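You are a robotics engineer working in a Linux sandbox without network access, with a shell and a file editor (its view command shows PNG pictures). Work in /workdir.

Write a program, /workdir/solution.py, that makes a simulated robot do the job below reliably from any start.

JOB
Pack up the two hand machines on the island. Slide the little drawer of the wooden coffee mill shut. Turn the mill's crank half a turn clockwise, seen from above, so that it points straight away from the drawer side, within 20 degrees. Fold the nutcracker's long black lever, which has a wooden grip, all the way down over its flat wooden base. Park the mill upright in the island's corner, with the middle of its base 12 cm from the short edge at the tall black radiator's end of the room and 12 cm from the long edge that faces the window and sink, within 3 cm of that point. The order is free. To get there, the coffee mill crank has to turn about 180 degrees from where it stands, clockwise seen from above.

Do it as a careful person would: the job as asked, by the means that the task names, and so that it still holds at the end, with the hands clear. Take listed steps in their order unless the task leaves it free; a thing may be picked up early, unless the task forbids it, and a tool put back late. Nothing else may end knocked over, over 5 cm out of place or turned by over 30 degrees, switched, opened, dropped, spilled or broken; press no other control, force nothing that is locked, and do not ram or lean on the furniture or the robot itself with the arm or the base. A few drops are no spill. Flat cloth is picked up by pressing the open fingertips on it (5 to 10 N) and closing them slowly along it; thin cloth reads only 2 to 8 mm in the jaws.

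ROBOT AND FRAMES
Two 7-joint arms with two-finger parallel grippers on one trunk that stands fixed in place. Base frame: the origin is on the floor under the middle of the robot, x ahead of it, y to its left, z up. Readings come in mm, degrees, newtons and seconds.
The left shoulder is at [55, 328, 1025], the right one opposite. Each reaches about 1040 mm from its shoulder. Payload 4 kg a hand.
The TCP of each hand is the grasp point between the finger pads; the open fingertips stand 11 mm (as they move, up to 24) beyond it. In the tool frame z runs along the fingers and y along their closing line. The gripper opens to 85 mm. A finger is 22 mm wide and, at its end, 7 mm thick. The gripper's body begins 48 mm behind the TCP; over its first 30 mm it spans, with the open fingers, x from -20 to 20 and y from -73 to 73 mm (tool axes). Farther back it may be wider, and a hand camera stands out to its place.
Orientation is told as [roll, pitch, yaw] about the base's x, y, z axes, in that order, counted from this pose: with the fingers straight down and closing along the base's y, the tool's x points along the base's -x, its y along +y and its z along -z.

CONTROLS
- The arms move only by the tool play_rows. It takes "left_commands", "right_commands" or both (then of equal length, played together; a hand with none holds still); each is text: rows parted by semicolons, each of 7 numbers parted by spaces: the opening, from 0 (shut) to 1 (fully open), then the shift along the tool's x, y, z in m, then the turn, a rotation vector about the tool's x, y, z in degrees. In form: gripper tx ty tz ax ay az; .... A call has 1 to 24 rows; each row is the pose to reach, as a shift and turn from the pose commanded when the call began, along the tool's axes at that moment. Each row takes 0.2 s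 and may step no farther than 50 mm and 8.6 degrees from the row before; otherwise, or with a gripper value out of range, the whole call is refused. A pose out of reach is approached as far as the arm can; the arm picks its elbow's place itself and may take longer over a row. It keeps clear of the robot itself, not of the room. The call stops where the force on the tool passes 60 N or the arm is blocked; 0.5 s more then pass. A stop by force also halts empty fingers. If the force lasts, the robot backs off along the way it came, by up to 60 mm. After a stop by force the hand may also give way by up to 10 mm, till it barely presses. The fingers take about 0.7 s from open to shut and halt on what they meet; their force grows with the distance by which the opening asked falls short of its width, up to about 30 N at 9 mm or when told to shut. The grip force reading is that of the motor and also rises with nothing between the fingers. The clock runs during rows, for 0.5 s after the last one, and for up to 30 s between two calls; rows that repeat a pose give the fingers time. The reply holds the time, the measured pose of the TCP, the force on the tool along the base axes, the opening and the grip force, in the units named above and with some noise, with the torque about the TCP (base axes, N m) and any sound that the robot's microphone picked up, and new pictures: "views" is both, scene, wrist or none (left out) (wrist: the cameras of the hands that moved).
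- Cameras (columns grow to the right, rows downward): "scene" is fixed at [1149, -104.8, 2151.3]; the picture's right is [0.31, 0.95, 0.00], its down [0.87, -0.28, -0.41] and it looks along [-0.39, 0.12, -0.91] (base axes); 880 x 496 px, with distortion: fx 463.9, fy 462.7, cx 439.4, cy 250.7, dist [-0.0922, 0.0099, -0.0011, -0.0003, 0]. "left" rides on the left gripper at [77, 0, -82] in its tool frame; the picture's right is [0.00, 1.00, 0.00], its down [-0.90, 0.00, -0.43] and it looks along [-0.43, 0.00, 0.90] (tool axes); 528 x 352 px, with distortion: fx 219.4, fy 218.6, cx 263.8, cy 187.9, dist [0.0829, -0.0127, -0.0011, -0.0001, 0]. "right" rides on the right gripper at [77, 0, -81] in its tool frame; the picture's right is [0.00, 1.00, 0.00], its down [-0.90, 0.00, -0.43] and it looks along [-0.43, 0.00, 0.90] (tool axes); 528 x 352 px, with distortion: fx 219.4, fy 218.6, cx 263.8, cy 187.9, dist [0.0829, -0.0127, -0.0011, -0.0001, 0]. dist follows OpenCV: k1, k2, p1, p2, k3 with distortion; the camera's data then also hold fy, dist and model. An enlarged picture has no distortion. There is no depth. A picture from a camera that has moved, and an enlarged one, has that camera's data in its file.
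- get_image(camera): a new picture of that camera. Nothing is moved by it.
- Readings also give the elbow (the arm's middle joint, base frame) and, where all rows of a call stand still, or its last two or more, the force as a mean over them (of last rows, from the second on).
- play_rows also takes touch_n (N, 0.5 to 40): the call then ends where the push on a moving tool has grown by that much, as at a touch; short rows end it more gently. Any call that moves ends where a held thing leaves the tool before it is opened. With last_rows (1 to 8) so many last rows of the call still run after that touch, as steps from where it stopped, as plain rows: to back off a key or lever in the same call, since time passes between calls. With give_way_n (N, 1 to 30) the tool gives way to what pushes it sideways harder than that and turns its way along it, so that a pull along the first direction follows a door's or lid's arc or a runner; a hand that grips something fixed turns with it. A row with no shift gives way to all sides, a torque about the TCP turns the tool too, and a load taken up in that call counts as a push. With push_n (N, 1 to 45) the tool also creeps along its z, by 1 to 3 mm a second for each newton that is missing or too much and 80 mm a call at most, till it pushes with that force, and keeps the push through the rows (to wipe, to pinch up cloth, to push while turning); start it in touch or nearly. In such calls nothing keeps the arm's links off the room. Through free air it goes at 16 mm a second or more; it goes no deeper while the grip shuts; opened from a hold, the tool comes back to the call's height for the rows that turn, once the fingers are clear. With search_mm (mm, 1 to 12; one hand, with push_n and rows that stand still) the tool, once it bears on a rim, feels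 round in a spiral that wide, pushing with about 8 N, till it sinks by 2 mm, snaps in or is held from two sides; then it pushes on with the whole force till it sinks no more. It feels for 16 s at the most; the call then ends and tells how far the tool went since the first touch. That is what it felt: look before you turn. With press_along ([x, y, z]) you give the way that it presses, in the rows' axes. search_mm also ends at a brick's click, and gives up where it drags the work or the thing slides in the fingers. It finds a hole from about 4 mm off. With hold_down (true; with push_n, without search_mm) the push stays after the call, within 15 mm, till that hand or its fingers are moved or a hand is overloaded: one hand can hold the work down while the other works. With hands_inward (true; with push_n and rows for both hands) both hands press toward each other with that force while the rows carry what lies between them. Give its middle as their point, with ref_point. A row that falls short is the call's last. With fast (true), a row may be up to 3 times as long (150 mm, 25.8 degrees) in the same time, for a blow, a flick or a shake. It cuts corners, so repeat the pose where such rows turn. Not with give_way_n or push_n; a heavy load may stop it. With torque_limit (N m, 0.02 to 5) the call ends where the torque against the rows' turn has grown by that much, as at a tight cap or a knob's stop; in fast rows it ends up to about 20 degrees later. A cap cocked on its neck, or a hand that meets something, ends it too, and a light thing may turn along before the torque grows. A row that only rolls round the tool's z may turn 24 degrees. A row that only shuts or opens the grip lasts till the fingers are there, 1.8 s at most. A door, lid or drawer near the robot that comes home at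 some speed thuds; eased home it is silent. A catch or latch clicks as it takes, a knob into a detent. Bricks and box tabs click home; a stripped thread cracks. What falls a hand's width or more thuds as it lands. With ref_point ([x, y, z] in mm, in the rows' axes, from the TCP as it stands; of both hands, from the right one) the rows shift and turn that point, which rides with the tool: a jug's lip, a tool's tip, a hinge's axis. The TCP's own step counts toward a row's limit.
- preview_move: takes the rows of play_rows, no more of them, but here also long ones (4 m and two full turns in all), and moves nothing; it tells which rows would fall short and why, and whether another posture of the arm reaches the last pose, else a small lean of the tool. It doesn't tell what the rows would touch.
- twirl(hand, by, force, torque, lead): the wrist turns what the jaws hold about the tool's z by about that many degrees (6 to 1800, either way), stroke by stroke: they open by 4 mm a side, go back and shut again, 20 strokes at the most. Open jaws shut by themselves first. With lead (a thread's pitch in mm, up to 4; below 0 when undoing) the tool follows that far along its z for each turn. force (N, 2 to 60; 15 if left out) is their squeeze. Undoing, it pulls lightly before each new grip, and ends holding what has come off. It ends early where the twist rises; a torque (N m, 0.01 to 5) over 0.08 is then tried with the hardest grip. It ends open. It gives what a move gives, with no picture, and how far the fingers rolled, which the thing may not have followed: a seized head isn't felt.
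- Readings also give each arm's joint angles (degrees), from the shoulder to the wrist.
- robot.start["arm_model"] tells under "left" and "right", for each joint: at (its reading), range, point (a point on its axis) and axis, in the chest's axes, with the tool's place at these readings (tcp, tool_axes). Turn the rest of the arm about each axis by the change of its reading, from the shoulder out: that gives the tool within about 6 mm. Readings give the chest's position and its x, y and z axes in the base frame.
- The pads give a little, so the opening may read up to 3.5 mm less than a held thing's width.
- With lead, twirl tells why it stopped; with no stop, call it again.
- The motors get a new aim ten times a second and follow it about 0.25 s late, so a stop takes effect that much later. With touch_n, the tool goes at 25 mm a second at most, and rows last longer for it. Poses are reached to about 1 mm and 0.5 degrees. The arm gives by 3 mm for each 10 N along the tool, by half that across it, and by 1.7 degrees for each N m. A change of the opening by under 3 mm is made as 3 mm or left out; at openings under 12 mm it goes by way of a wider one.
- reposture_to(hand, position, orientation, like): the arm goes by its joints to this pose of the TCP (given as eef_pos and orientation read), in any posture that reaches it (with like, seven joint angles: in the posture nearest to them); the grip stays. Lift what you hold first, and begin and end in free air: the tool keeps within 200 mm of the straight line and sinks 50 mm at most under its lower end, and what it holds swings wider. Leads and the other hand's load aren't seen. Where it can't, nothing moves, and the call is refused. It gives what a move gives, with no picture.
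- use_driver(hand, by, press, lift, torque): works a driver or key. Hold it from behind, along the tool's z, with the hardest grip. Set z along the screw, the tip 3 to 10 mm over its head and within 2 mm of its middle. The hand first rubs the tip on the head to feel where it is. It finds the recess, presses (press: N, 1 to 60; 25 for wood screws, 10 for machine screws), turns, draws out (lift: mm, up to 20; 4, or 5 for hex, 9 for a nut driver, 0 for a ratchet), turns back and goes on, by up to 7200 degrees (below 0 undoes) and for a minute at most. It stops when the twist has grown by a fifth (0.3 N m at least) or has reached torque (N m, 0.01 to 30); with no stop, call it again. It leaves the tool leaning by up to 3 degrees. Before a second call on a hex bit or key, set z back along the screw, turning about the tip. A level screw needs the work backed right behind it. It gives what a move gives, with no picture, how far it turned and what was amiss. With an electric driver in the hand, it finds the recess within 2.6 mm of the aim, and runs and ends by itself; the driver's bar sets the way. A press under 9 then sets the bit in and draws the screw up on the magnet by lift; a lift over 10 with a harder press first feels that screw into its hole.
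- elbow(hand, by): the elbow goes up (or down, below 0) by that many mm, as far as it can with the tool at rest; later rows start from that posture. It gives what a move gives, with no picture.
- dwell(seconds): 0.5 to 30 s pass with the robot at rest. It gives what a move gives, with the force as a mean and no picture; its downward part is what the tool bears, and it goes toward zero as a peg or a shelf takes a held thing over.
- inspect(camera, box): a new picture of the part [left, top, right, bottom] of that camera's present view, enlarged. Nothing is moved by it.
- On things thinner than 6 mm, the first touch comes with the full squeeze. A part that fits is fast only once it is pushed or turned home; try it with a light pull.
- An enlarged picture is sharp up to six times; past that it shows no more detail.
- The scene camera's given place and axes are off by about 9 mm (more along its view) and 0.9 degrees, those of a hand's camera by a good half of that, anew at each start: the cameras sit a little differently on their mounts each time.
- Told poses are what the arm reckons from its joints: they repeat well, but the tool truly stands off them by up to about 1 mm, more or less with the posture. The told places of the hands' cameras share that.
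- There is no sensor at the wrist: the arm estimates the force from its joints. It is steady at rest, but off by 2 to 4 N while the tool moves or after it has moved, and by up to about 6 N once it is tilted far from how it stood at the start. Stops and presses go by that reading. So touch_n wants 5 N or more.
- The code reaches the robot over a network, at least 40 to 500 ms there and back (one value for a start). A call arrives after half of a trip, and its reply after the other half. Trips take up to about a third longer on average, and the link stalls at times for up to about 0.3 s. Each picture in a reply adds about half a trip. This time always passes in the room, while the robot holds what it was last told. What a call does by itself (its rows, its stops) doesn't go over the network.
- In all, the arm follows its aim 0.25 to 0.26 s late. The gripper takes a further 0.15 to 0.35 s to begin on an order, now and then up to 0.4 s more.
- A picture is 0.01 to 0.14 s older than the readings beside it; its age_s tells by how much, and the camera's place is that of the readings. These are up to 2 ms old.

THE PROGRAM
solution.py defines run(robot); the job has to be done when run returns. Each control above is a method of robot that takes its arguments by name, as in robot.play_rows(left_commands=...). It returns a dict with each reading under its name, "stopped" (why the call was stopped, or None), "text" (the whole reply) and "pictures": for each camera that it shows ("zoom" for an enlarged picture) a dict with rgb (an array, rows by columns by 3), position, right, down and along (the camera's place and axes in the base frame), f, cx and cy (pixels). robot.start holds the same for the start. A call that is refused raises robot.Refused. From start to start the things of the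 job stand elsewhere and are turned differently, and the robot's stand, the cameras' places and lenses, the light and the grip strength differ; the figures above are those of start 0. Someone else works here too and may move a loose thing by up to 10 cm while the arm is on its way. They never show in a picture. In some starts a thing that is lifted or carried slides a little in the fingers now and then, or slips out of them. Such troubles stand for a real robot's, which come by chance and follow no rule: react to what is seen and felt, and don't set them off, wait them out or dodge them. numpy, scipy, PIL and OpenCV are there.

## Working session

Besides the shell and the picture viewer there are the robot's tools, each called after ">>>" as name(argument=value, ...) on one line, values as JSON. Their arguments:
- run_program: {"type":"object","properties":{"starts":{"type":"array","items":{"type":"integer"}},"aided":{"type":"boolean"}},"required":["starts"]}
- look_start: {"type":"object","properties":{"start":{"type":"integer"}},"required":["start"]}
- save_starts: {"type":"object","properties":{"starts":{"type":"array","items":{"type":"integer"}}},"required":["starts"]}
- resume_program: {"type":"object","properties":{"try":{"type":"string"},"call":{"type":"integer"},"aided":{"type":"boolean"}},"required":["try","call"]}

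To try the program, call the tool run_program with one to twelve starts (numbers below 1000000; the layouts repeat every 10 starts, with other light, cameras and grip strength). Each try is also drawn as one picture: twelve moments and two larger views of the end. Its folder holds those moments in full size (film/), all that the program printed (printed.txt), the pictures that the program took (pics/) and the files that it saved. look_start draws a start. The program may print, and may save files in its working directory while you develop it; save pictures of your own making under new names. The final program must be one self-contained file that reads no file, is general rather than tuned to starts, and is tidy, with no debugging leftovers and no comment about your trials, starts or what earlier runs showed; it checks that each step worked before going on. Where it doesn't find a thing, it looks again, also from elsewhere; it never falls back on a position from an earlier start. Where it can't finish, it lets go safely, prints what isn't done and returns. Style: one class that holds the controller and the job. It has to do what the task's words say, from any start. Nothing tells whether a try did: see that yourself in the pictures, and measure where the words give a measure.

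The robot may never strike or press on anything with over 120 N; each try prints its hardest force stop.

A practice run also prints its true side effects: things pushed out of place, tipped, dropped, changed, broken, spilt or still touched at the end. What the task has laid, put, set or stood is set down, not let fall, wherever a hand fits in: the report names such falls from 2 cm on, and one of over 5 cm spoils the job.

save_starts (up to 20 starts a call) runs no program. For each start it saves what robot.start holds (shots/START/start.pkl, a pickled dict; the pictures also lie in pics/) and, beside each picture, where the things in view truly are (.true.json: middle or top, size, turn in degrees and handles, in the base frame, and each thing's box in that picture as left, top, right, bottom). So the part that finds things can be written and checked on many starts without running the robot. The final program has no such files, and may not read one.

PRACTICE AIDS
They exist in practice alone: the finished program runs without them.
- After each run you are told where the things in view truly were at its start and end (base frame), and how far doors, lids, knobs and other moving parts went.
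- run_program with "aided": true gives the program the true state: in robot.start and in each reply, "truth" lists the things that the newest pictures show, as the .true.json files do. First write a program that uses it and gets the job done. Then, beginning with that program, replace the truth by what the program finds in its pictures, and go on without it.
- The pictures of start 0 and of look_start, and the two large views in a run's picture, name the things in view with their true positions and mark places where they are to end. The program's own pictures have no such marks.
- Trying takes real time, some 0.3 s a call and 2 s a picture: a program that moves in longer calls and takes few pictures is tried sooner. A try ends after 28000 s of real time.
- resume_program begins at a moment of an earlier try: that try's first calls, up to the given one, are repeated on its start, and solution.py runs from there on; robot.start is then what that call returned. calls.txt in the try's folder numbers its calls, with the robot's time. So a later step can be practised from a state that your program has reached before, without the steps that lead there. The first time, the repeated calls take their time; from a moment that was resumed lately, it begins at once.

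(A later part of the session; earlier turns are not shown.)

```bash
cd /workdir; sed -n 245,275p dev/p4_job.py; grep -n -A3 "PREVIEW" runs/012_start0/log.txt | cut -c1-500 | head -50
```

```text
                worth = ease - lean / 70 - np.abs(yaws - yaw) / 400 - number / 8
                options += [(worth[k], hand, lean, flip, number, yaws[k]) for k in np.flatnonzero(ease > 0.1)]

        def outcome(state, number, yaw):
            return self.altered(state, slice(SLOTS['mill'].start, CRANK_AT), (*spots[number][:2], yaw))

        @cache
        def suitable(number, yaw):
            return suits(outcome(state, number, yaw))

        @cache
        def free_vias(number, yaw):
            middle = (spots[number] - start) / 2
            vias = [0 * middle, middle, *(middle + reach * heading(angle) for reach in (120, 260) for angle in range(0, 360, 45)),
                    *(reach * heading(angle) for reach in (70, 160) for angle in range(0, 360, 45))]
            vias.sort(key=lambda via: round(np.linalg.norm(via) + np.linalg.norm(2 * middle - via)))
            return list(islice((via for via in vias if self.track_is_free(state, *self.mill_track(state, via, spots[number], yaw))), 3))

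        def sweep(state, via, number, yaw, lean, flip):
            places, yaws = self.mill_track(state, via, spots[number], yaw)
            return *self.hub_pose(places, yaws - state[CRANK_AT], lean, flip), outcome(state, number, yaw)

        for _, hand, lean, flip, number, yaw in sorted(options, reverse=True)[:300]:
            for via in free_vias(number, yaw):
                plan = self.vet(('carry', hand, lean, flip), hand, 'mill', 38, HUB_WIDTH,
                                lambda state, way=(via, number, yaw, lean, flip): sweep(state, *way), state)
                if plan:
                    if suitable(number, yaw):
                        return plan
                    break
        return None
101:272 PREVIEW right hand would fall short: row 24 (row 24: joint 6, 7 at its end (1 is at the shoulder); short by 2.0 mm and 93.0 degrees; another posture of the arm reaches the last pose)
102-272 close_in False err [ 0.6 -0.7 -0.3 -0.4  0.3]
103-274    play r [ 421.3 -190.7 1207.1] F [0.7 0.9 0.2] g 85.1 q [ 11  14  -4  62  -9 108 108] T [ 511.  -217.  -236.    -0.1   50.   924.    49.   180.    -0. ] (0, 910.0)   
104-276 PLAN ('crank', 'right', np.int64(214)) [ 511.6 -217.7  123.7  183.    50.3  925.3   48.2  180.    -0.4] from [ 511.6 -217.7  123.7   -0.5   50.3  925.3   48.2  180.    -0.4] posture [  5.1  17.3   0.   60.4 -18.7 111.2 113.7]
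--
109:282 PREVIEW right hand would fall short: row 24 (row 24: joint 6 at its end (1 is at the shoulder); short by 3.0 mm and 151.0 degrees; another posture of the arm reaches the last pose)
110-282 close_in False err [ 0.6 -0.7 -0.3 -0.4  0.3]
111-285    play r [ 431.  -204.  1202.7] F [ 0.4  0.5 -0.1] g 85.1 q [  3  17  -2  60 -18 111 113] T [ 511.  -217.  -236.    -0.1   50.   924.    49.   180.    -0. ] (0, 910.0)   
112-286 PLAN ('crank', 'right', np.int64(230)) [ 511.6 -217.7  123.7  183.    50.3  925.3   48.2  180.    -0.4] from [ 511.6 -217.7  123.7   -0.5   50.3  925.3   48.2  180.    -0.4] posture [ 14.8  16.    0.   58.8  -8.8 110.7 121.7]
--
117:293 PREVIEW right hand would fall short: row 24 (row 24: joint 6, 7 at its end (1 is at the shoulder); short by 2.0 mm and 108.0 degrees; another posture of the arm reaches the last pose)
118-293 close_in False err [ 0.7 -0.7 -0.3 -0.3  0.3]
119-296    play r [ 424.9 -187.4 1206.6] F [ 0.7 -0.4  0.2] g 85.1 q [ 14  16  -1  59  -8 110 121] T [ 511.  -217.  -236.    -0.1   50.   924.    49.   180.    -0. ] (0, 910.0)   
120-297 PLAN ('crank', 'right', np.int64(196)) [ 511.7 -217.7  123.7  183.    50.3  925.4   48.2  180.    -0.4] from [ 511.7 -217.7  123.7   -0.4   50.3  925.4   48.2  180.    -0.4] posture [ 13.   11.    0.   65.5 -10.3 104.4  93.7]
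--
125:304 PREVIEW right hand would fall short: row 24 (row 24: joint 6, 7 at its end (1 is at the shoulder); short by 2.0 mm and 77.0 degrees; another posture of the arm reaches the last pose)
126-304 close_in False err [ 0.7 -0.7 -0.3 -0.4  0.3]
127-307    play r [ 418.4 -192.3 1206.5] F [0.5 1.  0.4] g 85.1 q [ 15  11   2  65 -11 105  94] T [ 511.  -217.  -236.    -0.1   50.   924.    49.   180.    -0. ] (0, 910.0)   
128-308 PLAN ('crank', 'right', np.int64(197)) [ 511.7 -217.7  123.7  183.    50.3  925.5   48.2  180.    -0.4] from [ 511.7 -217.7  123.7   -0.5   50.3  925.5   48.2  180.    -0.4] posture [  3.2  12.3   0.   67.2 -19.9 105.3 101.5]
--
133:315 PREVIEW right hand would fall short: row 24 (row 24: joint 6 at its end (1 is at the shoulder); short by 4.0 mm and 135.0 degrees; another posture of the arm reaches the last pose)
134-315 close_in False err [ 0.6 -0.7 -0.3 -0.4  0.4]
135-318    play r [ 423.5 -207.4 1202.3] F [-0.3  0.4  0.6] g 85.1 q [  4  12   1  67 -20 105 102] T [ 511.  -217.  -236.    -0.1   50.   924.    49.   180.    -0. ] (0, 910.0)   
136-319 PLAN ('crank', 'right', np.int64(212)) [ 511.6 -217.7  123.7  183.    50.4  925.5   48.2  180.    -0.4] from [ 511.6 -217.7  123.7   -0.5   50.4  925.5   48.2  180.    -0.4] posture [ 23.4  11.    0.   64.3  -0.  104.7 100.7]
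--
141:326 PREVIEW right hand would fall short: row 24 (row 24: joint 6, 7 at its end (1 is at the shoulder); short by 2.0 mm and 79.0 degrees; another posture of the arm reaches the last pose)
142-326 close_in False err [ 0.7 -0.7 -0.3 -0.4  0.4]
143-329    play r [ 412.5 -177.3 1208.4] F [-0.7  0.3 -0.5] g 85.1 q [ 22  11  -2  64   0 104 100] T [ 511.  -217.  -236.    -0.1   50.   924.    49.   180.    -0. ] (0, 910.0)   
144-330 PLAN ('crank', 'right', np.int64(179)) [ 511.7 -217.7  123.7  183.    50.4  925.5   48.2  180.    -0.4] from [ 511.7 -217.7  123.7   -0.5   50.4  925.5   48.2  180.    -0.4] posture [ 13.8  18.6   0.   49.5 -10.5 109.9  76.6]
--
149:339 PREVIEW right hand would fall short: row 24 (row 24: joint 6, 7 at its end (1 is at the shoulder); short by 2.0 mm and 62.0 degrees; another posture of the arm reaches the last pose)
150-339 close_in False err [ 0.7 -0.7 -0.3 -0.4  0.4]
151-342    play r [ 469.2 -174.9 1236.4] F [-0.5  0.1  0.3] g 85.1 q [ 14  19   0  49 -10 110  77] T [ 511.  -217.  -236.    -0.1   50.   924.    49.   180.    -0. ] (0, 910.0)   
152-343 PLAN ('crank', 'right', np.int64(229)) [ 511.7 -217.7  123.7  183.    50.4  925.6   48.2  180.    -0.4] from [ 511.7 -217.7  123.7   -0.5   50.4  925.6   48.2  180.    -0.4] posture [ 23.4  11.    0.   64.3  -0.  104.7 115.7]
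--
157:351 PREVIEW right hand would fall short: row 24 (row 24: joint 6, 7 at its end (1 is at the shoulder); short by 2.0 mm and 94.0 degrees; another posture of the arm reaches the last pose)
158-351 close_in False err [ 0.7 -0.7 -0.3 -0.4  0.4]
159-354    play r [ 412.4 -177.2 1208.6] F [1.3 0.7 1.4] g 85.1 q [ 22  11  -2  64   0 105 116] T [ 511.  -217.  -236.    -0.1   50.   924.    49.   180.    -0. ] (0, 910.0)   
160-355 PLAN ('crank', 'right', np.int64(195)) [ 511.7 -217.7  123.7  183.    50.4  925.6   48.1  180.    -0.4] from [ 511.7 -217.7  123.7   -0.5   50.4  925.6   48.1  180.    -0.4] posture [ 23.4  11.    0.   64.2  -0.  104.7  85.7]
--
165:363 PREVIEW right hand would fall short: row 24 (row 24: joint 6, 7 at its end (1 is at the shoulder); short by 2.0 mm and 64.0 degrees; another posture of the arm reaches the last pose)
166-363 close_in False err [ 0.7 -0.7 -0.3 -0.4  0.4]
167-366    play r [ 413.  -176.8 1208.5] F [-0.5  1.   0.2] g 85.1 q [ 24  11   2  64   0 105  86] T [ 511.  -217.  -236.    -0.1   50.   924.    49.   180.    -0. ] (0, 910.0)   
168-367 PLAN ('crank', 'right', np.int64(246)) [ 511.7 -217.7  123.7  183.    50.4  925.6   48.2  180.    -0.4] from [ 511.7 -217.7  123.7   -0.5   50.4  925.6   48.2  180.    -0.4] posture [ 23.4  11.    0.   64.2  -0.  104.8 130.8]
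--
173:376 PREVIEW right hand would fall short: row 24 (row 24: joint 6, 7 at its end (1 is at the shoulder); short by 2.0 mm and 109.0 degrees; another posture of the arm reaches the last pose)
174-376 close_in False err [ 0.7 -0.7 -0.3 -0.3  0.4]
175-379    play r [ 412.8 -177.1 1208.5] F [1.  0.7 0.6] g 85.1 q [ 20  11  -5  64   1 105 130] T [ 511.  -217.  -236.    -0.1   50.   924.    49.   180.    -0. ] (0, 910.0)   
176-380 PLAN ('crank', 'right', np.int64(178)) [ 511.7 -217.7  123.7  183.    50.4  925.6   48.1  180.    -0.4] from [ 511.7 -217.7  123.7   -0.4   50.4  925.6   48.1  180.    -0.4] posture [ 23.4  11.    0.   64.2  -0.  104.7  70.7]
--
```

```bash
cd /workdir; grep -n "PLAN" runs/012_start7/log.txt | cut -c1-220 | head; n=$(grep -n "PLAN ('carry" runs/012_start7/log.txt | head -1 | cut -d: -f1); sed -n "$n,$((n+60))p" runs/012_start7/log.txt | cut -c1-300
```

```text
17:64 PLAN ('lever', 'left', np.int64(19)) [812.  -73.4 125.2  -0.6  49.  928.8 106.4 180.1  47.1] from [812.  -73.4 125.2  -0.6  49.  928.8 106.4 180.1  74.5] posture [ 33.6  15.7   0.   96.2 -82.8 -32.8  71.9]
38:123 PLAN ('lever', 'left', np.int64(606)) [811.3 -73.9 125.1  -0.6  49.  928.3 105.8 180.    0. ] from [811.3 -73.9 125.1  -0.6  49.  928.3 105.8 180.   46.9] posture [31.4 36.3  0.  20.6 21.6 94.9  4. ]
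59:179 PLAN ('crank', 'right', np.int64(149)) [810.7 -74.1 125.2  58.6  49.  927.8 106.3 180.2  -0.1] from [810.7 -74.1 125.2  -0.6  49.  927.8 106.3 180.2  -0.1] posture [ -2.   35.4   0.   44.1 -46.   80.3  67.5]
82:240 PLAN ('carry', 'right', 64, 180) [ 515.3 -218.7  125.3   56.4   50.   927.9  105.8  180.2   -0.1] from [811.1 -75.  125.3  56.4  50.  927.9 105.8 180.2  -0.1] posture [-14.7  45.3   0.   40.1 -63.5  86.2 -97. ]
104:312 PLAN ('carry', 'right', 52, 180) [ 515.6 -219.1  137.3   72.    49.5  928.2  105.2  180.2   -0.1] from [788.1 -74.6 137.3  72.   49.5 928.2 105.2 180.2  -0.1] posture [  -9.4   38.3    0.    47.3  -50.3   80.7 -1
123:375 PLAN ('carry', 'right', 40, 180) [ 515.4 -218.6  107.7   37.8   50.1  928.4  105.   180.1   -0.1] from [ 766.  -128.    92.7   37.8   50.1  928.4  105.   180.1   -0.1] posture [  -5.8   31.9    0.    45.1  -34.4 
142:432 PLAN ('carry', 'right', 40, 180) [ 515.1 -218.4  108.7   37.2   49.9  928.3  105.   180.1   -0.1] from [ 765.1 -126.3   93.7   37.2   49.9  928.3  105.   180.1   -0.1] posture [  -6.1   33.1    0.    43.   -35.  
161:486 PLAN ('carry', 'right', 40, 180) [ 515.  -218.4  117.7   45.6   50.1  928.3  105.   180.1   -0.1] from [ 755.3 -118.   102.7   45.6   50.1  928.3  105.   180.1   -0.1] posture [  -5.5   31.7    0.    45.5  -35.1 
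180:534 PLAN ('carry', 'right', 25, 180) [ 514.9 -218.3  127.    68.3   49.3  928.2  104.9  180.1   -0.1] from [ 723.9 -104.1  127.    68.3   49.3  928.2  104.9  180.1   -0.1] posture [   4.5   28.6    0.    43.   -20.1 
199:579 PLAN ('carry', 'right', 25, 180) [ 514.7 -218.6  129.5   59.4   49.2  928.   104.7  180.1   -0.1] from [ 721.9 -118.3  114.5   59.4   49.2  928.   104.7  180.1   -0.1] posture [   6.3   40.9    0.    24.1  -18.7 
240 PLAN ('carry', 'right', 64, 180) [ 515.3 -218.7  125.3   56.4   50.   927.9  105.8  180.2   -0.1] from [811.1 -75.  125.3  56.4  50.  927.9 105.8 180.2  -0.1] posture [-14.7  45.3   0.   40.1 -63.5  86.2 -97. ]
246    repo r [ 552.9 -202.3 1261.2] F [0.6 2.2 1. ] g 85.1 q [ 34   7  25  67  -6  77 -56] T [ 808.   -75.  -235.    56.7   50.   924.   106.   180.    -0. ] (0, 910.0)   
248    repo r [ 306.9 -293.1 1308.5] F [-0.8  1.2  1.5] g 85.1 q [  8 -15   0  72   0 105 -96] T [ 808.   -75.  -235.    56.7   50.   924.   106.   180.    -0. ] (0, 910.0)   
251    repo r [ 531.5 -192.5 1274.4] F [ 0.3  1.7 -0.9] g 85.1 q [ -3  15   0  56 -32  96 -97] T [ 808.   -75.  -235.    56.7   50.   924.   106.   180.    -0. ] (0, 910.0)   
253    repo r [ 753.4 -225.6 1210.2] F [-0.4  3.1  1.4] g 85.1 q [-15  45  -2  40 -62  86 -97] T [ 808.   -75.  -235.    56.7   50.   924.   106.   180.    -0. ] (0, 910.0)   
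254  measure mill right True ['0.65/130', '0.65/124'] err [  5.7   3.4  -0.3  -1.  -40.3] sd [2.1 3.5 1.6 1.7 2.8]
254  measure mill scene True ['0.84/360'] err [ 2.8  0.1  0.1 -1.  -5.1] sd [1.5 1.5 0.3 0.7 0.7]
264    play r [ 753.1 -225.8 1210.3] F [-0.2  3.2  1.3] g 38.3 q [-15  45  -2  40 -62  86 -97] T [ 808.   -75.  -235.    56.7   50.   924.   106.   180.    -0. ] (0, 910.0)   
270    play r [ 785.1 -141.8 1111.4] F [0.3 1.4 1.5] g 38.3 q [ -8  50  -3  50 -63  72 -88] T [ 808.   -75.  -235.    56.7   50.   924.   106.   180.    -0. ] (0, 910.0)   
272  measure mill right True ['0.71/171', '0.70/168'] err [ 3.1 -0.5  0.1 -1.  -4.9] sd [1.1 1.3 0.3 0.6 0.7]
287    play r [ 809.8  -78.8 1079.3] F [-1.6  0.8  1.8] g 38.3 q [ -2  55  -3  45 -63  68 -90] T [ 808.   -75.  -235.    56.7   50.   924.   106.   180.    -0. ] (0, 910.0)   
287 close_in True err [ 3.1 -0.5  0.1 -1.  -4.9]
289    play r [ 809.5  -78.7 1079.2] F [-2.8  1.1  1.6] g 11.6 q [ -2  55  -3  45 -63  68 -90] T [ 808.   -75.  -235.    55.3   50.   924.   106.   180.    -0. ] (0, 910.0)   
290    play r [ 810.6  -79.7 1080.6] F [-4.8  1.1 -9.6] g 11.6 q [ -2  55  -2  43 -62  69 -93] T [ 809.   -75.  -235.    55.1   50.   924.   106.   180.    -0. ] (1, 910.0)   
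295    play r [ 754.6 -111.8 1105.5] F [ 2.8  1.2 -8.9] g 12.5 q [ -5  44  -3  62 -65  66 -83] T [ 771.   -89.  -222.    69.3   50.1  924.   106.   180.    -0. ] (14, 908.0) stopped in row 6 (right hand): the force on the tool changed by as much as was asked; the commanded pose now lies on the row's
299    play r [ 757.  -110.4 1104.4] F [ 1.9  3.2 -7.5] g 11.9 q [ -6  44  -4  63 -66  65 -80] T [ 772.   -89.  -223.    68.9   50.1  924.   106.   180.    -0. ] (13, 909.0) stopped in row 12 (right hand): the force on the tool changed by as much as was asked; the commanded pose now lies on the row'
303    play r [ 756.5 -110.4 1104.7] F [1.  3.  4.3] g 38.3 q [ -6  44  -4  63 -67  65 -80] T [ 784.   -75.  -223.    72.9   50.   924.   106.   180.    -0. ] (0, 910.0)   
307    play r [ 731.2 -174.2 1136.2] F [1.3 3.1 1.1] g 38.3 q [-12  40  -4  65 -65  72 -80] T [ 784.   -75.  -223.    72.9   50.   924.   106.   180.    -0. ] (0, 910.0)   
309    play r [ 696.6 -258.  1214.5] F [0.3 0.4 2. ] g 38.3 q [-21  36  -3  57 -64  85 -86] T [ 784.   -75.  -223.    72.9   50.   924.   106.   180.    -0. ] (0, 910.0)   
311    play r [ 696.4 -257.8 1213.6] F [0.1 0.6 2.3] g 85.1 q [-21  36  -3  57 -64  85 -86] T [ 784.   -75.  -223.    72.9   50.   924.   106.   180.    -0. ] (0, 910.0)   
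312  measure mill right True ['0.72/154', '0.74/156'] err [ 5.   0.1  0.4 -0.8 -3. ] sd [2.2 3.4 1.1 1.2 1.7]
312  measure mill scene True ['0.83/350'] err [ 4.1  0.4  0.3 -0.9 -0.5] sd [1.2 1.4 0.3 0.5 0.6]
312 PLAN ('carry', 'right', 52, 180) [ 515.6 -219.1  137.3   72.    49.5  928.2  105.2  180.2   -0.1] from [788.1 -74.6 137.3  72.   49.5 928.2 105.2 180.2  -0.1] posture [  -9.4   38.3    0.    47.3  -50.3   80.7 -103.1]
321    repo r [ 729.  -202.1 1188.2] F [0.1 1.2 3.1] g 85.1 q [ -10   38    0   47  -50   81 -103] T [ 784.   -75.  -223.    72.9   50.   924.   106.   180.    -0. ] (0, 910.0)   
322  measure mill right True ['0.75/232'] err [ 4.   0.7  0.2 -0.9 -0.8] sd [1.1 1.3 0.3 0.5 0.5]
322  measure mill scene True ['0.82/346'] err [ 3.9  0.5  0.2 -0.9 -0.6] sd [1.  1.1 0.2 0.4 0.4]
326    play r [ 728.8 -202.4 1188.5] F [0.2 1.2 3.1] g 38.0 q [ -10   38    0   47  -51   81 -103] T [ 784.   -75.  -223.    72.9   50.   924.   106.   180.    -0. ] (0, 910.0)   
331    play r [ 761.9 -131.  1125.8] F [-2.   0.5  1.5] g 38.0 q [  -2   43    0   50  -50   71 -102] T [ 784.   -75.  -223.    72.9   50.   924.   106.   180.    -0. ] (0, 910.0)   
332  measure mill right True ['0.72/207', '0.71/206'] err [ 3.7  0.5  0.1 -0.9 -0.8] sd [0.9 1.1 0.2 0.3 0.4]
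348    play r [ 786.4  -76.9 1080.9] F [-1.8  2.3  1.1] g 38.0 q [   3   48   -1   49  -50   64 -102] T [ 784.   -75.  -223.    72.9   50.   924.   106.   180.    -0. ] (0, 910.0)   
348 close_in True err [ 3.7  0.5  0.1 -0.9 -0.8]
350    play r [ 786.2  -77.1 1081.1] F [-4.3  1.   1.2] g 11.6 q [   2   48   -1   49  -50   64 -102] T [ 784.   -75.  -223.    72.5   50.   924.   106.   180.    -0. ] (0, 910.0)   
351    play r [ 788.   -77.4 1086.6] F [ -3.    0.  -12.2] g 11.9 q [   3   48    0   46  -50   66 -105] T [ 786.   -75.  -223.    71.8   50.   924.   106.   180.    -0. ] (0, 910.0)   
359    play r [ 682.  -136.8 1108.9] F [ 3.6  1.3 -8.7] g 12.9 q [ -5  30  -3  76 -54  61 -91] T [ 724. -132. -267.   31.   50.  924.  106.  180.   -0.] (26, 907.0) stopped in row 8 (right hand): the force on the tool changed by as much as was asked; the commanded pose now lies on the row's line, as
362    play r [ 683.6 -136.7 1108.9] F [ 3.8  0.7 -6.4] g 12.9 q [ -5  31  -3  76 -54  61 -90] T [ 725. -132. -266.   31.   50.  924.  106.  180.   -0.] (25, 907.0) stopped in row 10 (right hand): the force on the tool changed by as much as was asked; the commanded pose now lies on the row's line, a
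365    play r [ 684.8 -136.6 1113.1] F [ 4.2 -0.1  0.6] g 39.3 q [ -5  31  -3  75 -54  61 -91] T [ 733.  -131.  -266.    31.1   50.   924.   106.   180.    -0. ] (20, 908.0)   
370    play r [ 655.7 -190.8 1154.9] F [-0.4  2.3  0.8] g 38.3 q [-11  26  -2  74 -53  70 -92] T [ 763.  -129.  -267.    38.3   49.9  924.   106.   180.    -0. ] (0, 910.0)   
372    play r [ 620.  -261.2 1216.3] F [-1.4  2.  -0.3] g 38.3 q [-18  23   0  68 -52  83 -93] T [ 763.  -129.  -267.    38.3   49.9  924.   106.   180.    -0. ] (0, 910.0)   
374    play r [ 620.3 -261.1 1216. ] F [-1.3  2.1 -0.2] g 85.1 q [-18  23   0  68 -52  83 -93] T [ 763.  -129.  -267.    38.3   49.9  924.   106.   180.    -0. ] (0, 910.0)   
375  measure mill right True [None, '0.81/231'] err [ 3.4  2.  -0.6 -0.4  0.1] sd [2.  2.4 0.7 1.  3.4]
375  measure mill scene True ['0.85/357'] err [ 3.   1.  -0.3 -0.5  0.2] sd [1.2 1.4 0.3 0.6 0.6]
375 PLAN ('carry', 'right', 40, 180) [ 515.4 -218.6  107.7   37.8   50.1  928.4  105.   180.1   -0.1] from [ 766.  -128.    92.7   37.8   50.1  928.4  105.   180.1   -0.1] posture [  -5.8   31.9    0.    45.1  -34.4   82.2 -121. ]
384    repo r [ 700.6 -220.7 1215.4] F [-0.9 -0.4  1.5] g 85.1 q [  -5   32    2   45  -36   83 -120] T [ 763.  -129.  -267.    38.3   49.9  924.   106.   180.    -0. ] (0, 910.0)   
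385  measure mill right True ['0.84/265'] err [ 2.8  1.2 -0.3 -0.4 -0. ] sd [1.1 1.2 0.3 0.5 0.6]
385  measure mill scene True ['0.85/356'] err [ 2.8  1.  -0.3 -0.5  0.1] sd [1.  1.1 0.2 0.4 0.4]
390    play r [ 700.8 -221.2 1215.2] F [-1.2  0.2  0.6] g 38.3 q [  -5   32    2   46  -36   82 -120] T [ 763.  -129.  -267.    38.3   49.9  924.   106.   180.    -0. ] (0, 910.0)   
395    play r [ 737.5 -168.9 1138.4] F [0.  2.1 1.1] g 38.3 q [   0   36    0   52  -34   70 -119] T [ 763.  -129.  -267.    38.3   49.9  924.   106.   180.    -0. ] (0, 910.0)   
396  measure mill right True ['0.75/256', '0.76/251'] err [ 2.6  0.9 -0.4 -0.5  0.1] sd [0.9 1.  0.2 0.4 0.4]
410    play r [ 764.8 -128.8 1081.2] F [-0.5  1.2  2.3] g 38.3 q [   4   41    0   53  -35   63 -119] T [ 763.  -129.  -267.    38.3   49.9  924.   106.   180.    -0. ] (0, 910.0)   
410 close_in True err [ 2.6  0.9 -0.4 -0.5  0.1]
412    play r [ 765.  -128.9 1081. ] F [0.5 1.2 2.4] g 11.6 q [   4   42    1   52  -34   63 -120] T [ 763.  -129.  -267.    38.1   49.9  924.   106.   180.    -0. ] (0, 910.0)   
413    play r [ 765.3 -128.4 1097.3] F [ 0.9  2.9 -7.8] g 11.9 q [   4   42    1   49  -34   67 -122] T [ 763.  -128.  -267.    38.1   49.9  924.   106.   180.    -0. ] (0, 910.0)   
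416    play r [ 759.7 -128.8 1099.7] F [ 3.   3.6 -7.1] g 11.9 q [   4   40    0   52  -34   65 -120] T [ 761.  -127.  -266.    38.    49.9  924.   106.   180.    -0. ] (1, 910.0) stopped in row 3 (right hand): the force on the tool changed by as much as was asked; the commanded pose now lies on the
420    play r [ 763.  -128.3 1097.6] F [9.2 4.3 7.3] g 11.9 q [   3   40    0   54  -35   62 -118] T [ 762.  -127.  -266.    37.9   49.9  924.   106.   180.    -0. ] (0, 910.0)   
422    play r [ 763.5 -128.  1097.6] F [0.2 2.3 0.8] g 38.3 q [   4   40    0   54  -35   62 -118] T [ 762.  -127.  -266.    37.9   49.9  924.   106.   180.    -0. ] (0, 910.0)   
427    play r [ 730.4 -169.2 1138.5] F [-1.5  2.5  0.5] g 38.3 q [   0   35    0   54  -35   69 -118] T [ 762.  -127.  -266.    37.9   49.9  924.   106.   180.    -0. ] (0, 910.0)   
428    play r [ 693.7 -221.1 1214. ] F [1.1 0.  1.4] g 38.3 q [  -6   30    1   48  -35   81 -119] T [ 762.  -127.  -266.    37.9   49.9  924.   106.   180.    -0. ] (0, 910.0)   
430    play r [ 693.6 -221.4 1214.5] F [ 0.9 -0.6  2.3] g 85.1 q [  -6   30    1   48  -35   81 -119] T [ 762.  -127.  -266.    37.9   49.9  924.   106.   180.    -0. ] (0, 910.0)   
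432  measure mill right True ['0.83/269'] err [ 2.8  0.9 -0.4 -0.6 -0.2] sd [1.7 1.8 0.5 0.8 0.6]
432  measure mill scene True ['0.84/356'] err [ 3.1  0.7 -0.3 -0.7  0. ] sd [1.1 1.2 0.3 0.6 0.5]
432 PLAN ('carry', 'right', 40, 180) [ 515.1 -218.4  108.7   37.2   49.9  928.3  105.   180.1   -0.1] from [ 765.1 -126.3   93.7   37.2   49.9  928.3  105.   180.1   -0.1] posture [  -6.1   33.1    0.    43.   -35.    84.  -120. ]
```

```bash
cd /workdir; ls runs/012_start7 runs/012_start7/film | head -40; wc runs/012_start7/calls.txt; awk '{ if (NR>1) print }' runs/012_start7/calls.txt | cut -c1-260 | grep -n -E "41[0-9]\.|42[0-2]\." | head -20; echo; grep -n "^41[0-9]\|^42[0-2]" runs/012_start7/log.txt | cut -c1-900
```

```text
runs/012_start7:
calls.txt
film
film.png
log.txt
pics
printed.txt
shots.pkl
solution.py

runs/012_start7/film:
00_0s.png
01_51s.png
02_113s.png
03_170s.png
04_241s.png
05_387s.png
06_549s.png
07_839s.png
08_984s.png
09_1152s.png
10_1419s.png
11_1607s.png
  760  3040 16242 runs/012_start7/calls.txt
161:162 411.5 s play_rows
162:163 413.1 s play_rows
163:164 414.1 s dwell
164:165 415.8 s play_rows
165:166 416.9 s dwell
166:167 419.6 s play_rows
167:168 422.2 s play_rows
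660:661 1412.2 s reposture_to
661:662 1413.3 s dwell
662:663 1413.4 s get_image
663:664 1415.2 s inspect
664:665 1419.1 s play_rows
665:666 1419.2 s preview_move
666:667 1422.0 s play_rows

130:410    play r [ 764.8 -128.8 1081.2] F [-0.5  1.2  2.3] g 38.3 q [   4   41    0   53  -35   63 -119] T [ 763.  -129.  -267.    38.3   49.9  924.   106.   180.    -0. ] (0, 910.0)   
131:410 close_in True err [ 2.6  0.9 -0.4 -0.5  0.1]
132:412    play r [ 765.  -128.9 1081. ] F [0.5 1.2 2.4] g 11.6 q [   4   42    1   52  -34   63 -120] T [ 763.  -129.  -267.    38.1   49.9  924.   106.   180.    -0. ] (0, 910.0)   
133:413    play r [ 765.3 -128.4 1097.3] F [ 0.9  2.9 -7.8] g 11.9 q [   4   42    1   49  -34   67 -122] T [ 763.  -128.  -267.    38.1   49.9  924.   106.   180.    -0. ] (0, 910.0)   
134:416    play r [ 759.7 -128.8 1099.7] F [ 3.   3.6 -7.1] g 11.9 q [   4   40    0   52  -34   65 -120] T [ 761.  -127.  -266.    38.    49.9  924.   106.   180.    -0. ] (1, 910.0) stopped in row 3 (right hand): the force on the tool changed by as much as was asked; the commanded pose now lies on the row's line, as far along as the tool got  
135:420    play r [ 763.  -128.3 1097.6] F [9.2 4.3 7.3] g 11.9 q [   3   40    0   54  -35   62 -118] T [ 762.  -127.  -266.    37.9   49.9  924.   106.   180.    -0. ] (0, 910.0)   
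136:422    play r [ 763.5 -128.  1097.6] F [0.2 2.3 0.8] g 38.3 q [   4   40    0   54  -35   62 -118] T [ 762.  -127.  -266.    37.9   49.9  924.   106.   180.    -0. ] (0, 910.0)   
```

```bash
cd /workdir; n=$(grep -n "PLAN ('carry" runs/012_start0/log.txt | head -1 | cut -d: -f1); sed -n "$n,$((n+20))p" runs/012_start0/log.txt | cut -c1-300; sed -n 10,60p runs/012_start0/log.txt | cut -c1-260
```

```text
203 PLAN ('carry', 'right', 0, 180) [ 511.3 -218.1  123.6   -0.6   45.7  925.1   48.2  180.    -0.4] from [540.4 -78.2 123.6  -0.6  45.7 925.1  48.2 180.   -0.4] posture [ 27.9  24.9   0.   51.   -0.  104.1 -83.6]
208    repo r [ 475.1 -145.4 1226.4] F [ 0.   1.  -2.7] g 85.1 q [ 54   6  12  76  28  82 -79] T [ 540.  -78. -236.    0.   50.  924.   49.  180.   -0.] (0, 910.0)   
210    repo r [ 281.1 -213.1 1308.1] F [ 0.4  1.4 -0.3] g 85.1 q [ 28 -15   0  72   0 105 -84] T [ 540.  -78. -236.    0.   50.  924.   49.  180.   -0.] (0, 910.0)   
213    repo r [ 486.5 -104.4 1173.1] F [-0.2  1.8  0.5] g 85.1 q [ 28  25   1  51   0 104 -83] T [ 540.  -78. -236.    0.   50.  924.   49.  180.   -0.] (0, 910.0)   
214  measure mill right True ['0.91/366'] err [ 0.3 -0.2 -0.4 -0.4 -4.3] sd [0.7 0.7 0.2 0.2 0.3]
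214  measure mill scene True ['0.79/342'] err [ 0.3 -0.2 -0.4 -0.4 -4.3] sd [0.7 0.7 0.2 0.2 0.3]
219    play r [ 486.2 -104.5 1173.4] F [-0.2  2.   0.5] g 38.1 q [ 28  25   1  51   0 104 -83] T [ 540.  -78. -236.    0.   50.  924.   49.  180.   -0.] (0, 910.0)   
222    play r [ 539.   -76.3 1153.1] F [ 0.5  0.8 -1.1] g 38.1 q [ 28  35   1  38  -1 107 -84] T [ 540.  -78. -236.    0.   50.  924.   49.  180.   -0.] (0, 910.0)   
223  measure mill right True ['0.90/366'] err [ 0.3 -0.2 -0.4 -0.4 -4.3] sd [0.7 0.7 0.2 0.2 0.3]
228    play r [ 539.6  -76.6 1078.3] F [0.3 1.1 0.1] g 38.1 q [ 28  33   1  56   0  92 -84] T [ 540.  -78. -236.    0.   50.  924.   49.  180.   -0.] (0, 910.0)   
228 close_in True err [ 0.3 -0.2 -0.4 -0.4 -4.3]
230    play r [ 539.4  -76.8 1078.5] F [-1.1  0.2  0.7] g 11.2 q [ 28  33   1  56   0  92 -84] T [ 540.   -78.  -236.    -0.1   50.   924.    49.   180.    -0. ] (0, 910.0)   
233    play r [ 539.7  -76.9 1096.7] F [  1.    1.  -18.2] g 11.2 q [ 28  33   1  51   0  96 -84] T [ 540.   -78.  -236.    -0.1   50.   924.    49.   180.    -0. ] (0, 928.0)   
241    play r [ 510.7 -217.1 1093.1] F [  0.2   0.9 -18.1] g 11.2 q [ 16  21   3  72  -1  88 -69] T [ 511.  -218.  -236.    -0.1   50.   924.    49.   180.    -0. ] (0, 925.0)   
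243    play r [ 510.8 -216.2 1078.5] F [ -0.7   0.  -16.9] g 11.2 q [ 16  21   3  74  -1  85 -69] T [ 511.  -217.  -236.    -0.1   50.   924.    49.   180.    -0. ] (0, 910.0)   
246    play r [ 510.7 -216.4 1077.4] F [0.2 0.8 0.8] g 37.6 q [ 16  21   3  74  -1  85 -69] T [ 511.  -217.  -236.    -0.1   50.   924.    49.   180.    -0. ] (0, 910.0)   
250    play r [ 510.7 -217.  1152.7] F [-0.3  1.7 -0.5] g 37.6 q [ 16  21   3  60  -1  98 -69] T [ 511.  -217.  -236.    -0.1   50.   924.    49.   180.    -0. ] (0, 910.0)   
251    play r [ 510.2 -216.8 1202.6] F [ 0.4  0.7 -0.8] g 37.6 q [ 16  23   4  48  -1 109 -69] T [ 511.  -217.  -236.    -0.1   50.   924.    49.   180.    -0. ] (0, 910.0)   
253    play r [ 510.2 -216.9 1202.5] F [ 0.2  0.7 -0.5] g 85.1 q [ 16  23   4  48  -1 109 -69] T [ 511.  -217.  -236.    -0.1   50.   924.    49.   180.    -0. ] (0, 910.0)   
254  measure mill right True ['0.79/311'] err [ 0.7 -1.  -0.4 -0.6 -4.3] sd [1.3 1.3 0.4 0.6 0.5]
254  measure mill scene True ['0.78/321'] err [ 0.3 -0.8 -0.3 -0.7  0.4] sd [1.7 1.6 0.3 0.6 0.7]
49    repo r [ 503.7 -123.6 1203.1] F [-0.3  0.7  0.3] g 85.1 q [16 17 -3 59 -9 92  9] T [ 540.   -78.  -236.     0.    50.   924.    49.   180.    74.9] (0, 910.0)   
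50  measure mill right True ['0.89/316'] err [ 1.1 -3.6 -0.2 -0.3 -4.1] sd [3.8 3.8 0.4 0.4 0.6]
50  measure mill scene True ['0.79/342'] err [ 1.1 -3.7 -0.3 -0.4 -4.2] sd [3.8 3.8 0.4 0.4 0.5]
61    repo r [ 503.6 -124.  1203.1] F [0.4 0.1 0.8] g 85.1 q [  19   16    1   60  -10   92 -140] T [ 540.   -78.  -236.     0.    50.   924.    49.   180.    74.9] (0, 910.0)   
62  measure mill right True ['0.83/320'] err [ 1.  -0.2 -0.4 -0.5 -4.1] sd [0.9 1.  0.3 0.3 0.4]
62  measure mill scene True ['0.78/338'] err [ 1.  -0.2 -0.4 -0.5 -4.2] sd [0.9 1.  0.3 0.3 0.4]
62 PLAN ('lever', 'left', np.int64(611)) [541.  -78.2 123.6  -0.5  45.8 925.9  48.  180.   23.7] from [541.  -78.2 123.6  -0.5  45.8 925.9  48.  180.   75.1] posture [15.7 22.5  0.  54.9 -8.4 49.9 19.4]
73    repo r [ 217.5 -403.5 1256.1] F [1.2 1.5 0.1] g 85.1 q [-24 -20   0  83   0 110   0] T [ 540.   -78.  -236.     0.    50.   924.    49.   180.    74.9] (0, 910.0)   
77    repo l [ 519.9  348.  1285.1] F [-1.1 -0.1 -1.3] g 85.1 q [-8  2 -3 68 -4 80 10] T [ 540.   -78.  -236.     0.    50.   924.    49.   180.    74.9] (0, 910.0)   
79    repo l [ 738.1  103.7 1297.1] F [-0.6  3.  -1.1] g 85.1 q [15 23  0 54 -8 50 19] T [ 540.   -78.  -236.     0.    50.   924.    49.   180.    74.9] (0, 910.0)   
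80  measure nutcracker left True ['0.82/273'] err [ 1.9 -1.6 -0.1 -0.1] sd [1.6 2.2 0.3 0.3]
80  measure nutcracker scene True ['0.88/441'] err [ 1.9 -1.5 -0.1  0. ] sd [1.5 2.2 0.3 0.2]
83    play l [ 737.9  104.2 1297.3] F [-0.8  3.1 -0.8] g 49.3 q [15 23  0 54 -8 50 19] T [ 540.   -78.  -236.     0.    50.   924.    49.   180.    74.9] (0, 910.0)   
88    play l [ 810.8   71.5 1236.8] F [ 0.5  0.5 -2.4] g 49.3 q [17 34  0 48 -8 45 19] T [ 540.   -78.  -236.     0.    50.   924.    49.   180.    74.9] (0, 910.0)   
89  measure nutcracker left True ['0.80/169'] err [  1.4  -0.9  -0.3 -13.6] sd [2.9 2.7 0.6 0.6]
89 close_in False err [  1.4  -0.9  -0.3 -13.6]
95    play l [ 754.7   96.4 1282.5] F [ 0.5  0.  -1.7] g 49.3 q [15 25 -1 54 -8 48 19] T [ 540.   -78.  -236.     0.    50.   924.    49.   180.    74.9] (0, 910.0)   
96    play l [ 681.2  128.4 1339.8] F [-0.5  0.3 -2.3] g 49.3 q [14 14 -1 59 -9 54 20] T [ 540.   -78.  -236.     0.    50.   924.    49.   180.    74.9] (0, 910.0)   
98    play l [ 681.2  128.  1341.3] F [-1.5  0.  -1.8] g 85.1 q [14 14 -1 58 -9 54 20] T [ 540.   -78.  -236.     0.    50.   924.    49.   180.    74.9] (0, 910.0)   
99 PLAN ('lever', 'left', np.int64(15)) [540.8 -78.4 123.6  -0.6  45.8 925.4  48.1 179.7  34.5] from [540.8 -78.4 123.6  -0.6  45.8 925.4  48.1 179.7  61.3] posture [ 35.6  24.9   0.   49.3  28.4  65.8 -37.6]
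103    repo l [ 682.5   49.3 1288.2] F [-1.4  2.5  0.2] g 85.1 q [ 36  25   0  49  28  66 -37] T [ 540.   -78.  -236.     0.    50.   924.    49.   180.    74.9] (0, 910.0)   
104  measure nutcracker left True ['0.84/276'] err [ 3.5  0.  -0.1 -0.6] sd [3.3 2.6 0.5 0.6]
104  measure nutcracker scene True ['0.93/470'] err [ 2.2 -0.5 -0.  -0.1] sd [1.7 2.1 0.3 0.3]
104 close_in False err [ 2.2 -0.5 -0.  -0.1]
108    play l [ 682.4   49.3 1288.1] F [-1.4  2.6  0.2] g 85.1 q [ 36  25   0  49  28  66 -37] T [ 540.   -78.  -236.     0.    50.   924.    49.   180.    74.9] (0, 910.0)   
109 PLAN ('lever', 'left', np.int64(611)) [540.7 -78.3 123.6  -0.6  45.8 926.2  48.5 180.   23.6] from [540.7 -78.3 123.6  -0.6  45.8 926.2  48.5 180.   74.8] posture [15.7 21.9  0.  56.1 -8.4 48.9 19.6]
112    repo l [ 736.   104.6 1296.7] F [ 1.4 -0.2 -2.4] g 85.1 q [15 22 -2 56 -7 49 18] T [ 540.   -78.  -236.     0.    50.   924.    49.   180.    74.9] (0, 910.0)   
114  measure nutcracker left True ['0.83/273'] err [ 1.8 -0.4  0.  -0.3] sd [1.6 2.  0.3 0.3]
114  measure nutcracker scene True ['0.89/451'] err [ 1.5 -0.5  0.  -0.1] sd [1.4 1.9 0.3 0.2]
116    play l [ 735.9  104.6 1296.9] F [ 1.2 -0.2 -2.5] g 49.3 q [14 22 -2 56 -8 49 19] T [ 540.   -78.  -236.     0.    50.   924.    49.   180.    74.9] (0, 910.0)   
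121    play l [ 809.3   72.2 1238.1] F [ 0.1  0.4 -0.2] g 49.3 q [16 34 -2 48 -6 45 19] T [ 540.   -78.  -236.     0.    50.   924.    49.   180.    74.9] (0, 910.0)   
122  measure nutcracker left True ['0.84/256'] err [ 1.4 -1.  -0.  -0.1] sd [1.4 1.8 0.2 0.2]
127    play l [ 865.1   48.4 1191.9] F [-1.2  0.7 -0.5] g 49.3 q [17 45 -1 36 -6 46 18] T [ 540.   -78.  -236.     0.    50.   924.    49.   180.    74.9] (0, 910.0)   
127 close_in True err [ 1.4 -1.  -0.  -0.1]
128    play l [ 864.3   48.2 1192.7] F [-1.9  0.8 -1.9] g 23.7 q [17 44 -1 36 -6 46 18] T [ 540.  -78. -236.    0.   50.  924.   49.  180.   75.] (0, 910.0)   
138    play l [ 711.4   48.2 1062.7] F [-1.8  1.5  3.3] g 23.7 q [ 31  49   7 114  -8 -85  25] T [ 540.   -78.  -236.     0.    50.   924.    49.   180.    23.9] (0, 910.0)   
139    play l [ 712.3   48.2 1062.4] F [0.5 0.  0.2] g 49.6 q [ 31  49   7 114  -8 -84  25] T [ 540.   -78.  -236.     0.    50.   924.    49.   180.    23.8] (0, 910.0)   
144    play l [ 642.7   72.2 1047. ] F [ 0.4  1.2 -1. ] g 49.9 q [ 32  49   6 128 -10 -98  24] T [ 540.   -78.  -236.     0.    50.   924.    49.   180.    23.8] (0, 910.0)   
146    play l [ 596.7   89.2 1260.8] F [ 1.2  1.4 -1.6] g 49.9 q [ 34  11   6 128 -10 -61  33] T [ 540.   -78.  -236.     0.    50.   924.    49.   180.    23.8] (0, 910.0)   
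148    play l [ 596.6   89.4 1260.8] F [ 1.1  1.4 -1.2] g 85.1 q [ 34  11   6 128 -10 -61  33] T [ 540.   -78.  -236.     0.    50.   924.    49.   180.    23.8] (0, 910.0)   
149  measure nutcracker left True ['0.83/120'] err [ 1.2 -0.9 -0.  -0.2] sd [3.4 2.5 0.6 0.7]
149  measure nutcracker scene True ['0.91/532'] err [ 1.2 -1.1 -0.1 -0.2] sd [1.7 1.9 0.2 0.5]
149 PLAN ('lever', 'right', np.int64(37)) [540.5 -78.4 123.6  -0.6  45.7 925.2  47.9 179.9   0. ] from [540.5 -78.4 123.6  -0.6  45.7 925.2  47.9 179.9  23.6] posture [ 50.6  40.3   0.   31.3  33.1  89.1 -34.9]
153    repo l [ 641.5  188.6 1222.5] F [0.6 1.  0. ] g 85.1 q [ 25   3  10 117  -6 -19  24] T [ 540.   -78.  -236.     0.    50.   924.    49.   180.    23.8] (0, 910.0)   
156    repo l [ 587.   305.4 1203.5] F [ 1.9  0.1 -0.7] g 85.1 q [  5  -5   4 106  -6  24  17] T [ 540.   -78.  -236.     0.    50.   924.    49.   180.    23.8] (0, 910.0)   
159    repo l [ 434.6  395.9 1214. ] F [ 0.8  0.  -1.2] g 85.1 q [-10 -12   2  95  -2  67   8] T [ 540.   -78.  -236.     0.    50.   924.    49.   180.    23.8] (0, 910.0)   
162    repo l [ 217.2  403.3 1255.6] F [ 0.1  0.  -2.9] g 85.1 q [-25 -20   1  83   0 110   0] T [ 540.   -78.  -236.     0.    50.   924.    49.   180.    23.8] (0, 910.0)   
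165    repo r [ 498.7 -319.2 1270.8] F [-0.1  0.3 -0.2] g 85.1 q [ 12  10  -1  57  17 100 -18] T [ 540.   -78.  -236.     0.    50.   924.    49.   180.    23.8] (0, 910.0)   
168    repo r [ 607.3   71.4 1200.3] F [ 0.2  1.  -1.8] g 85.1 q [ 51  40   1  31  32  89 -34] T [ 540.   -78.  -236.     0.    50.   924.    49.   180.    23.8] (0, 910.0)   
169  measure nutcracker right True ['0.88/270'] err [ 1.  -0.7 -0.1 -0.1] sd [1.4 1.5 0.2 0.4]
169  measure nutcracker scene True ['0.91/530'] err [ 1.1 -0.8 -0.1 -0.1] sd [1.3 1.5 0.2 0.4]
```

```bash
cd /workdir; cat dev/lib0.py | head -80; sed -n 150,170p runs/012_start7/calls.txt; grep -n "^4[3-9][0-9] .*play" runs/012_start7/log.txt | cut -c1-330 | head -20
```

```text
import pickle, numpy as np, cv2
from scipy.spatial.transform import Rotation as Ro
R0=np.diag([-1.,1,-1]); Z=np.array([0,0,1.])
np.set_printoptions(precision=1,suppress=True,linewidth=200)
def unit(v): v=np.asarray(v,float); return v/np.linalg.norm(v)
def rot(ax,deg): return Ro.from_rotvec(unit(ax)*np.radians(deg)).as_matrix()
def tool(z,y):
    z=unit(z); y=unit(y-z*(np.dot(y,z))); return np.stack([np.cross(y,z),y,z],1)
def heading(deg): return np.array([np.cos(np.radians(deg)),np.sin(np.radians(deg)),0])
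class X:
    def __init__(s,robot):
        s.r=robot; s.last=robot.start; s.cmd={h:s.pose(h) for h in('left','right')}; s.g={'left':1,'right':1}; s.pics=[]
    def pose(s,h):
        return np.array(s.last[h+'_eef_pos'],float),Ro.from_euler('xyz',s.last[h+'_orientation'],degrees=True).as_matrix()@R0
    def T(s,n): return {x['name']:x for x in s.last['truth']}.get(n)
    def show(s,h,tag=''):
        l=s.last; m=s.T('coffee mill'); d=s.T('coffee mill drawer'); c=s.T('coffee mill crank'); v=s.T('nutcracker lever')
        j=lambda a:','.join('%g'%b for b in a)
        print(tag,j(l[h+'_eef_pos']),'F',j(l[h+'_wrist_force']),'M',j(l[h+'_torque']),'g',l[h+'_finger_gap'],'|',m and j(m['centre']+[m['yaw'],m['tilt']]),d and d['now'],c and c['now'],v and j([v['now']]+v['pivot'][:2]),(l['stopped'] or '')[:60],[k+str(l[k]) for k in l if 'sound' in k or 'hear' in k] or '')
    def path(s,h,poses,g=None,step=40,astep=7,**kw):
        g=s.g[h] if g is None else g; s.g[h]=g
        p,R=s.cmd[h]; P=[]
        for p1,R1 in poses:
            rv=Ro.from_matrix(R.T@R1).as_rotvec(); n=int(max(1,np.ceil(np.linalg.norm(p1-p)/step),np.ceil(np.degrees(np.linalg.norm(rv))/astep)))
            P+=[(p+(p1-p)*k/n,R@Ro.from_rotvec(rv*k/n).as_matrix()) for k in range(1,n+1)]; p,R=p1,R1
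        while P:
            c,P=P[:24],P[24:]; p,R=s.cmd[h]
            rows=';'.join(' '.join('%.5f'%v for v in [g,*(R.T@(a-p)/1000),*Ro.from_matrix(R.T@B).as_rotvec(degrees=True)]) for a,B in c)
            s.last=s.r.play_rows(**{h+'_commands':rows},**kw)
            if s.last['stopped']: s.cmd[h]=s.pose(h); return False
            s.cmd[h]=c[-1]
            if np.linalg.norm(s.pose(h)[0]-c[-1][0])>10: print('SHORT',[l for l in s.last['text'].split(chr(10)) if 'reach' in l or h+'_joint' in l]); s.cmd[h]=s.pose(h); return False
        return True
    def go(s,h,p,R=None,**kw): return s.path(h,[(np.array(p,float),s.cmd[h][1] if R is None else R)],**kw)
    def by(s,h,d,**kw): return s.go(h,s.cmd[h][0]+d,**kw)
    def grip(s,h,g): return s.path(h,[s.cmd[h]]*2,g=g)
    def pic(s,c):
        r=s.r.get_image(camera=c); s.last={**s.last,'truth':r['truth']}; s.pics.append((r['pictures'][c],r['truth'])); pickle.dump(s.pics,open('pics.pkl','wb'))
    def mill(s):
        m=s.T('coffee mill'); return np.array([*m['centre'][:2],910.]),heading(m['yaw']-90)
def ik(h,p,R,psi=0):
    s=1 if h=='left' else -1; S=np.array([60,330*s,1024.8]); L1,L2=420.8,314.4
    d=p-309.5*R[:,2]-S; D=np.linalg.norm(d); e=d/D; a=(L1*L1-L2*L2+D*D)/(2*D); r=np.sqrt(max(L1*L1-a*a,1))
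    up=unit(Z-e*e[2]); E=a*e+r*(np.cos(np.radians(psi))*up+np.sin(np.radians(psi))*np.cross(up,e))
    a1=unit(E); az=np.arctan2(a1[1],a1[0]); q2=np.arccos(a1[2])
    if a1[:2]@e[:2]<0: az=np.arctan2(-a1[1],-a1[0]); q2=-q2
    A=Ro.from_euler('ZY',[az,q2]).as_matrix(); f=A.T@unit(d-E); t3=np.arctan2(f[1],f[0]); q4=np.arccos(f[2])
    A=A@Ro.from_euler('ZY',[t3,q4]).as_matrix(); t5,q6,t7=Ro.from_matrix(A.T@R@np.diag([-1,-1,1])).as_euler('ZYZ')
    return np.degrees([-s*az,q2,s*t3,q4,s*t5,q6,s*t7])
def canon(x,h,p,R,psi=0):
    q=ik(h,np.array(p,float),R,psi); t=x.last['time_s']
    x.last=x.r.reposture_to(hand=h,position=list(map(float,p)),orientation=Ro.from_matrix(R@R0).as_euler('xyz',degrees=True).tolist(),like=q.tolist())
    x.cmd[h]=x.pose(h); print('canon',q,x.last[h+'_joint angles'],x.last[h+'_eef_pos'],x.last['time_s']-t,x.last['stopped'])
150 375.0 s get_image
151 380.1 s inspect
152 384.1 s reposture_to
153 385.2 s dwell
154 385.3 s get_image
155 387.1 s inspect
156 390.1 s play_rows
157 390.2 s preview_move
158 395.1 s play_rows
159 396.2 s dwell
160 396.3 s get_image
161 409.7 s play_rows
162 411.5 s play_rows
163 413.1 s play_rows
164 414.1 s dwell
165 415.8 s play_rows
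166 416.9 s dwell
167 419.6 s play_rows
168 422.2 s play_rows
169 423.3 s dwell
170 426.9 s play_rows
139:430    play r [ 693.6 -221.4 1214.5] F [ 0.9 -0.6  2.3] g 85.1 q [  -6   30    1   48  -35   81 -119] T [ 762.  -127.  -266.    37.9   49.9  924.   106.   180.    -0. ] (0, 910.0)   
146:443    play r [ 702.3 -221.2 1215.1] F [0.2 1.4 1.4] g 38.3 q [  -6   33    1   43  -36   84 -120] T [ 762.  -127.  -266.    37.9   49.9  924.   106.   180.    -0. ] (0, 910.0)   
147:448    play r [ 737.7 -167.4 1138.4] F [-0.2  0.7  0.1] g 38.3 q [   0   37    1   50  -35   72 -118] T [ 762.  -127.  -266.    37.9   49.9  924.   106.   180.    -0. ] (0, 910.0)   
149:462    play r [ 764.9 -127.5 1080.4] F [-0.2  2.9 -0.5] g 38.3 q [   4   42    0   51  -35   64 -118] T [ 762.  -127.  -266.    37.9   49.9  924.   106.   180.    -0. ] (0, 910.0)   
151:464    play r [ 764.6 -127.  1080.8] F [-1.2  3.8  0. ] g 11.6 q [   4   42    1   51  -35   65 -118] T [ 762.  -127.  -266.    37.5   49.9  924.   106.   180.    -0. ] (0, 910.0)   
152:466    play r [ 765.2 -126.9 1094.2] F [ -1.9   2.4 -10.4] g 11.9 q [   4   42    1   48  -34   68 -120] T [ 763.  -126.  -266.    37.4   49.9  924.   106.   180.    -0. ] (0, 910.0)   
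153:470    play r [ 714.1 -137.  1109.7] F [ 2.6  4.3 -6.6] g 12.5 q [   1   34   -2   62  -37   64 -111] T [ 736.  -128.  -260.    40.4   49.9  924.   106.   180.    -0. ] (14, 908.0) stopped in row 5 (right hand): the force on the tool changed by as much as was asked; the commanded pose now lies on the row's line, as far along
154:475    play r [ 715.5 -135.1 1096.7] F [ 5.1  7.4 12. ] g 11.9 q [   0   34   -3   66  -38   60 -108] T [ 737.  -122.  -257.    42.4   49.9  924.   106.   180.    -0. ] (11, 909.0)   
155:477    play r [ 715.7 -135.5 1096.8] F [0.1 1.9 2.7] g 38.0 q [   0   34   -3   66  -38   60 -108] T [ 752.  -118.  -257.    46.4   49.8  924.   106.   180.    -0. ] (0, 910.0)   
156:482    play r [ 686.5 -182.3 1137.6] F [-1.1  0.9  0.7] g 38.3 q [  -4   30   -1   64  -37   68 -108] T [ 752.  -118.  -257.    46.4   49.8  924.   106.   180.    -0. ] (0, 910.0)   
157:483    play r [ 651.7 -238.7 1213. ] F [0.4 2.  0.8] g 38.3 q [ -10   25    0   57  -38   82 -110] T [ 752.  -118.  -257.    46.4   49.8  924.   106.   180.    -0. ] (0, 910.0)   
158:485    play r [ 651.8 -238.5 1212.9] F [0.1 1.9 1.1] g 84.8 q [ -10   26    0   57  -38   82 -110] T [ 752.  -118.  -257.    46.4   49.8  924.   106.   180.    -0. ] (0, 910.0)   
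165:498    play r [ 694.  -213.1 1215.7] F [-0.7  0.6  1.6] g 38.0 q [  -5   32    1   46  -36   83 -119] T [ 752.  -118.  -257.    46.4   49.8  924.   106.   180.    -0. ] (0, 910.0)   
```

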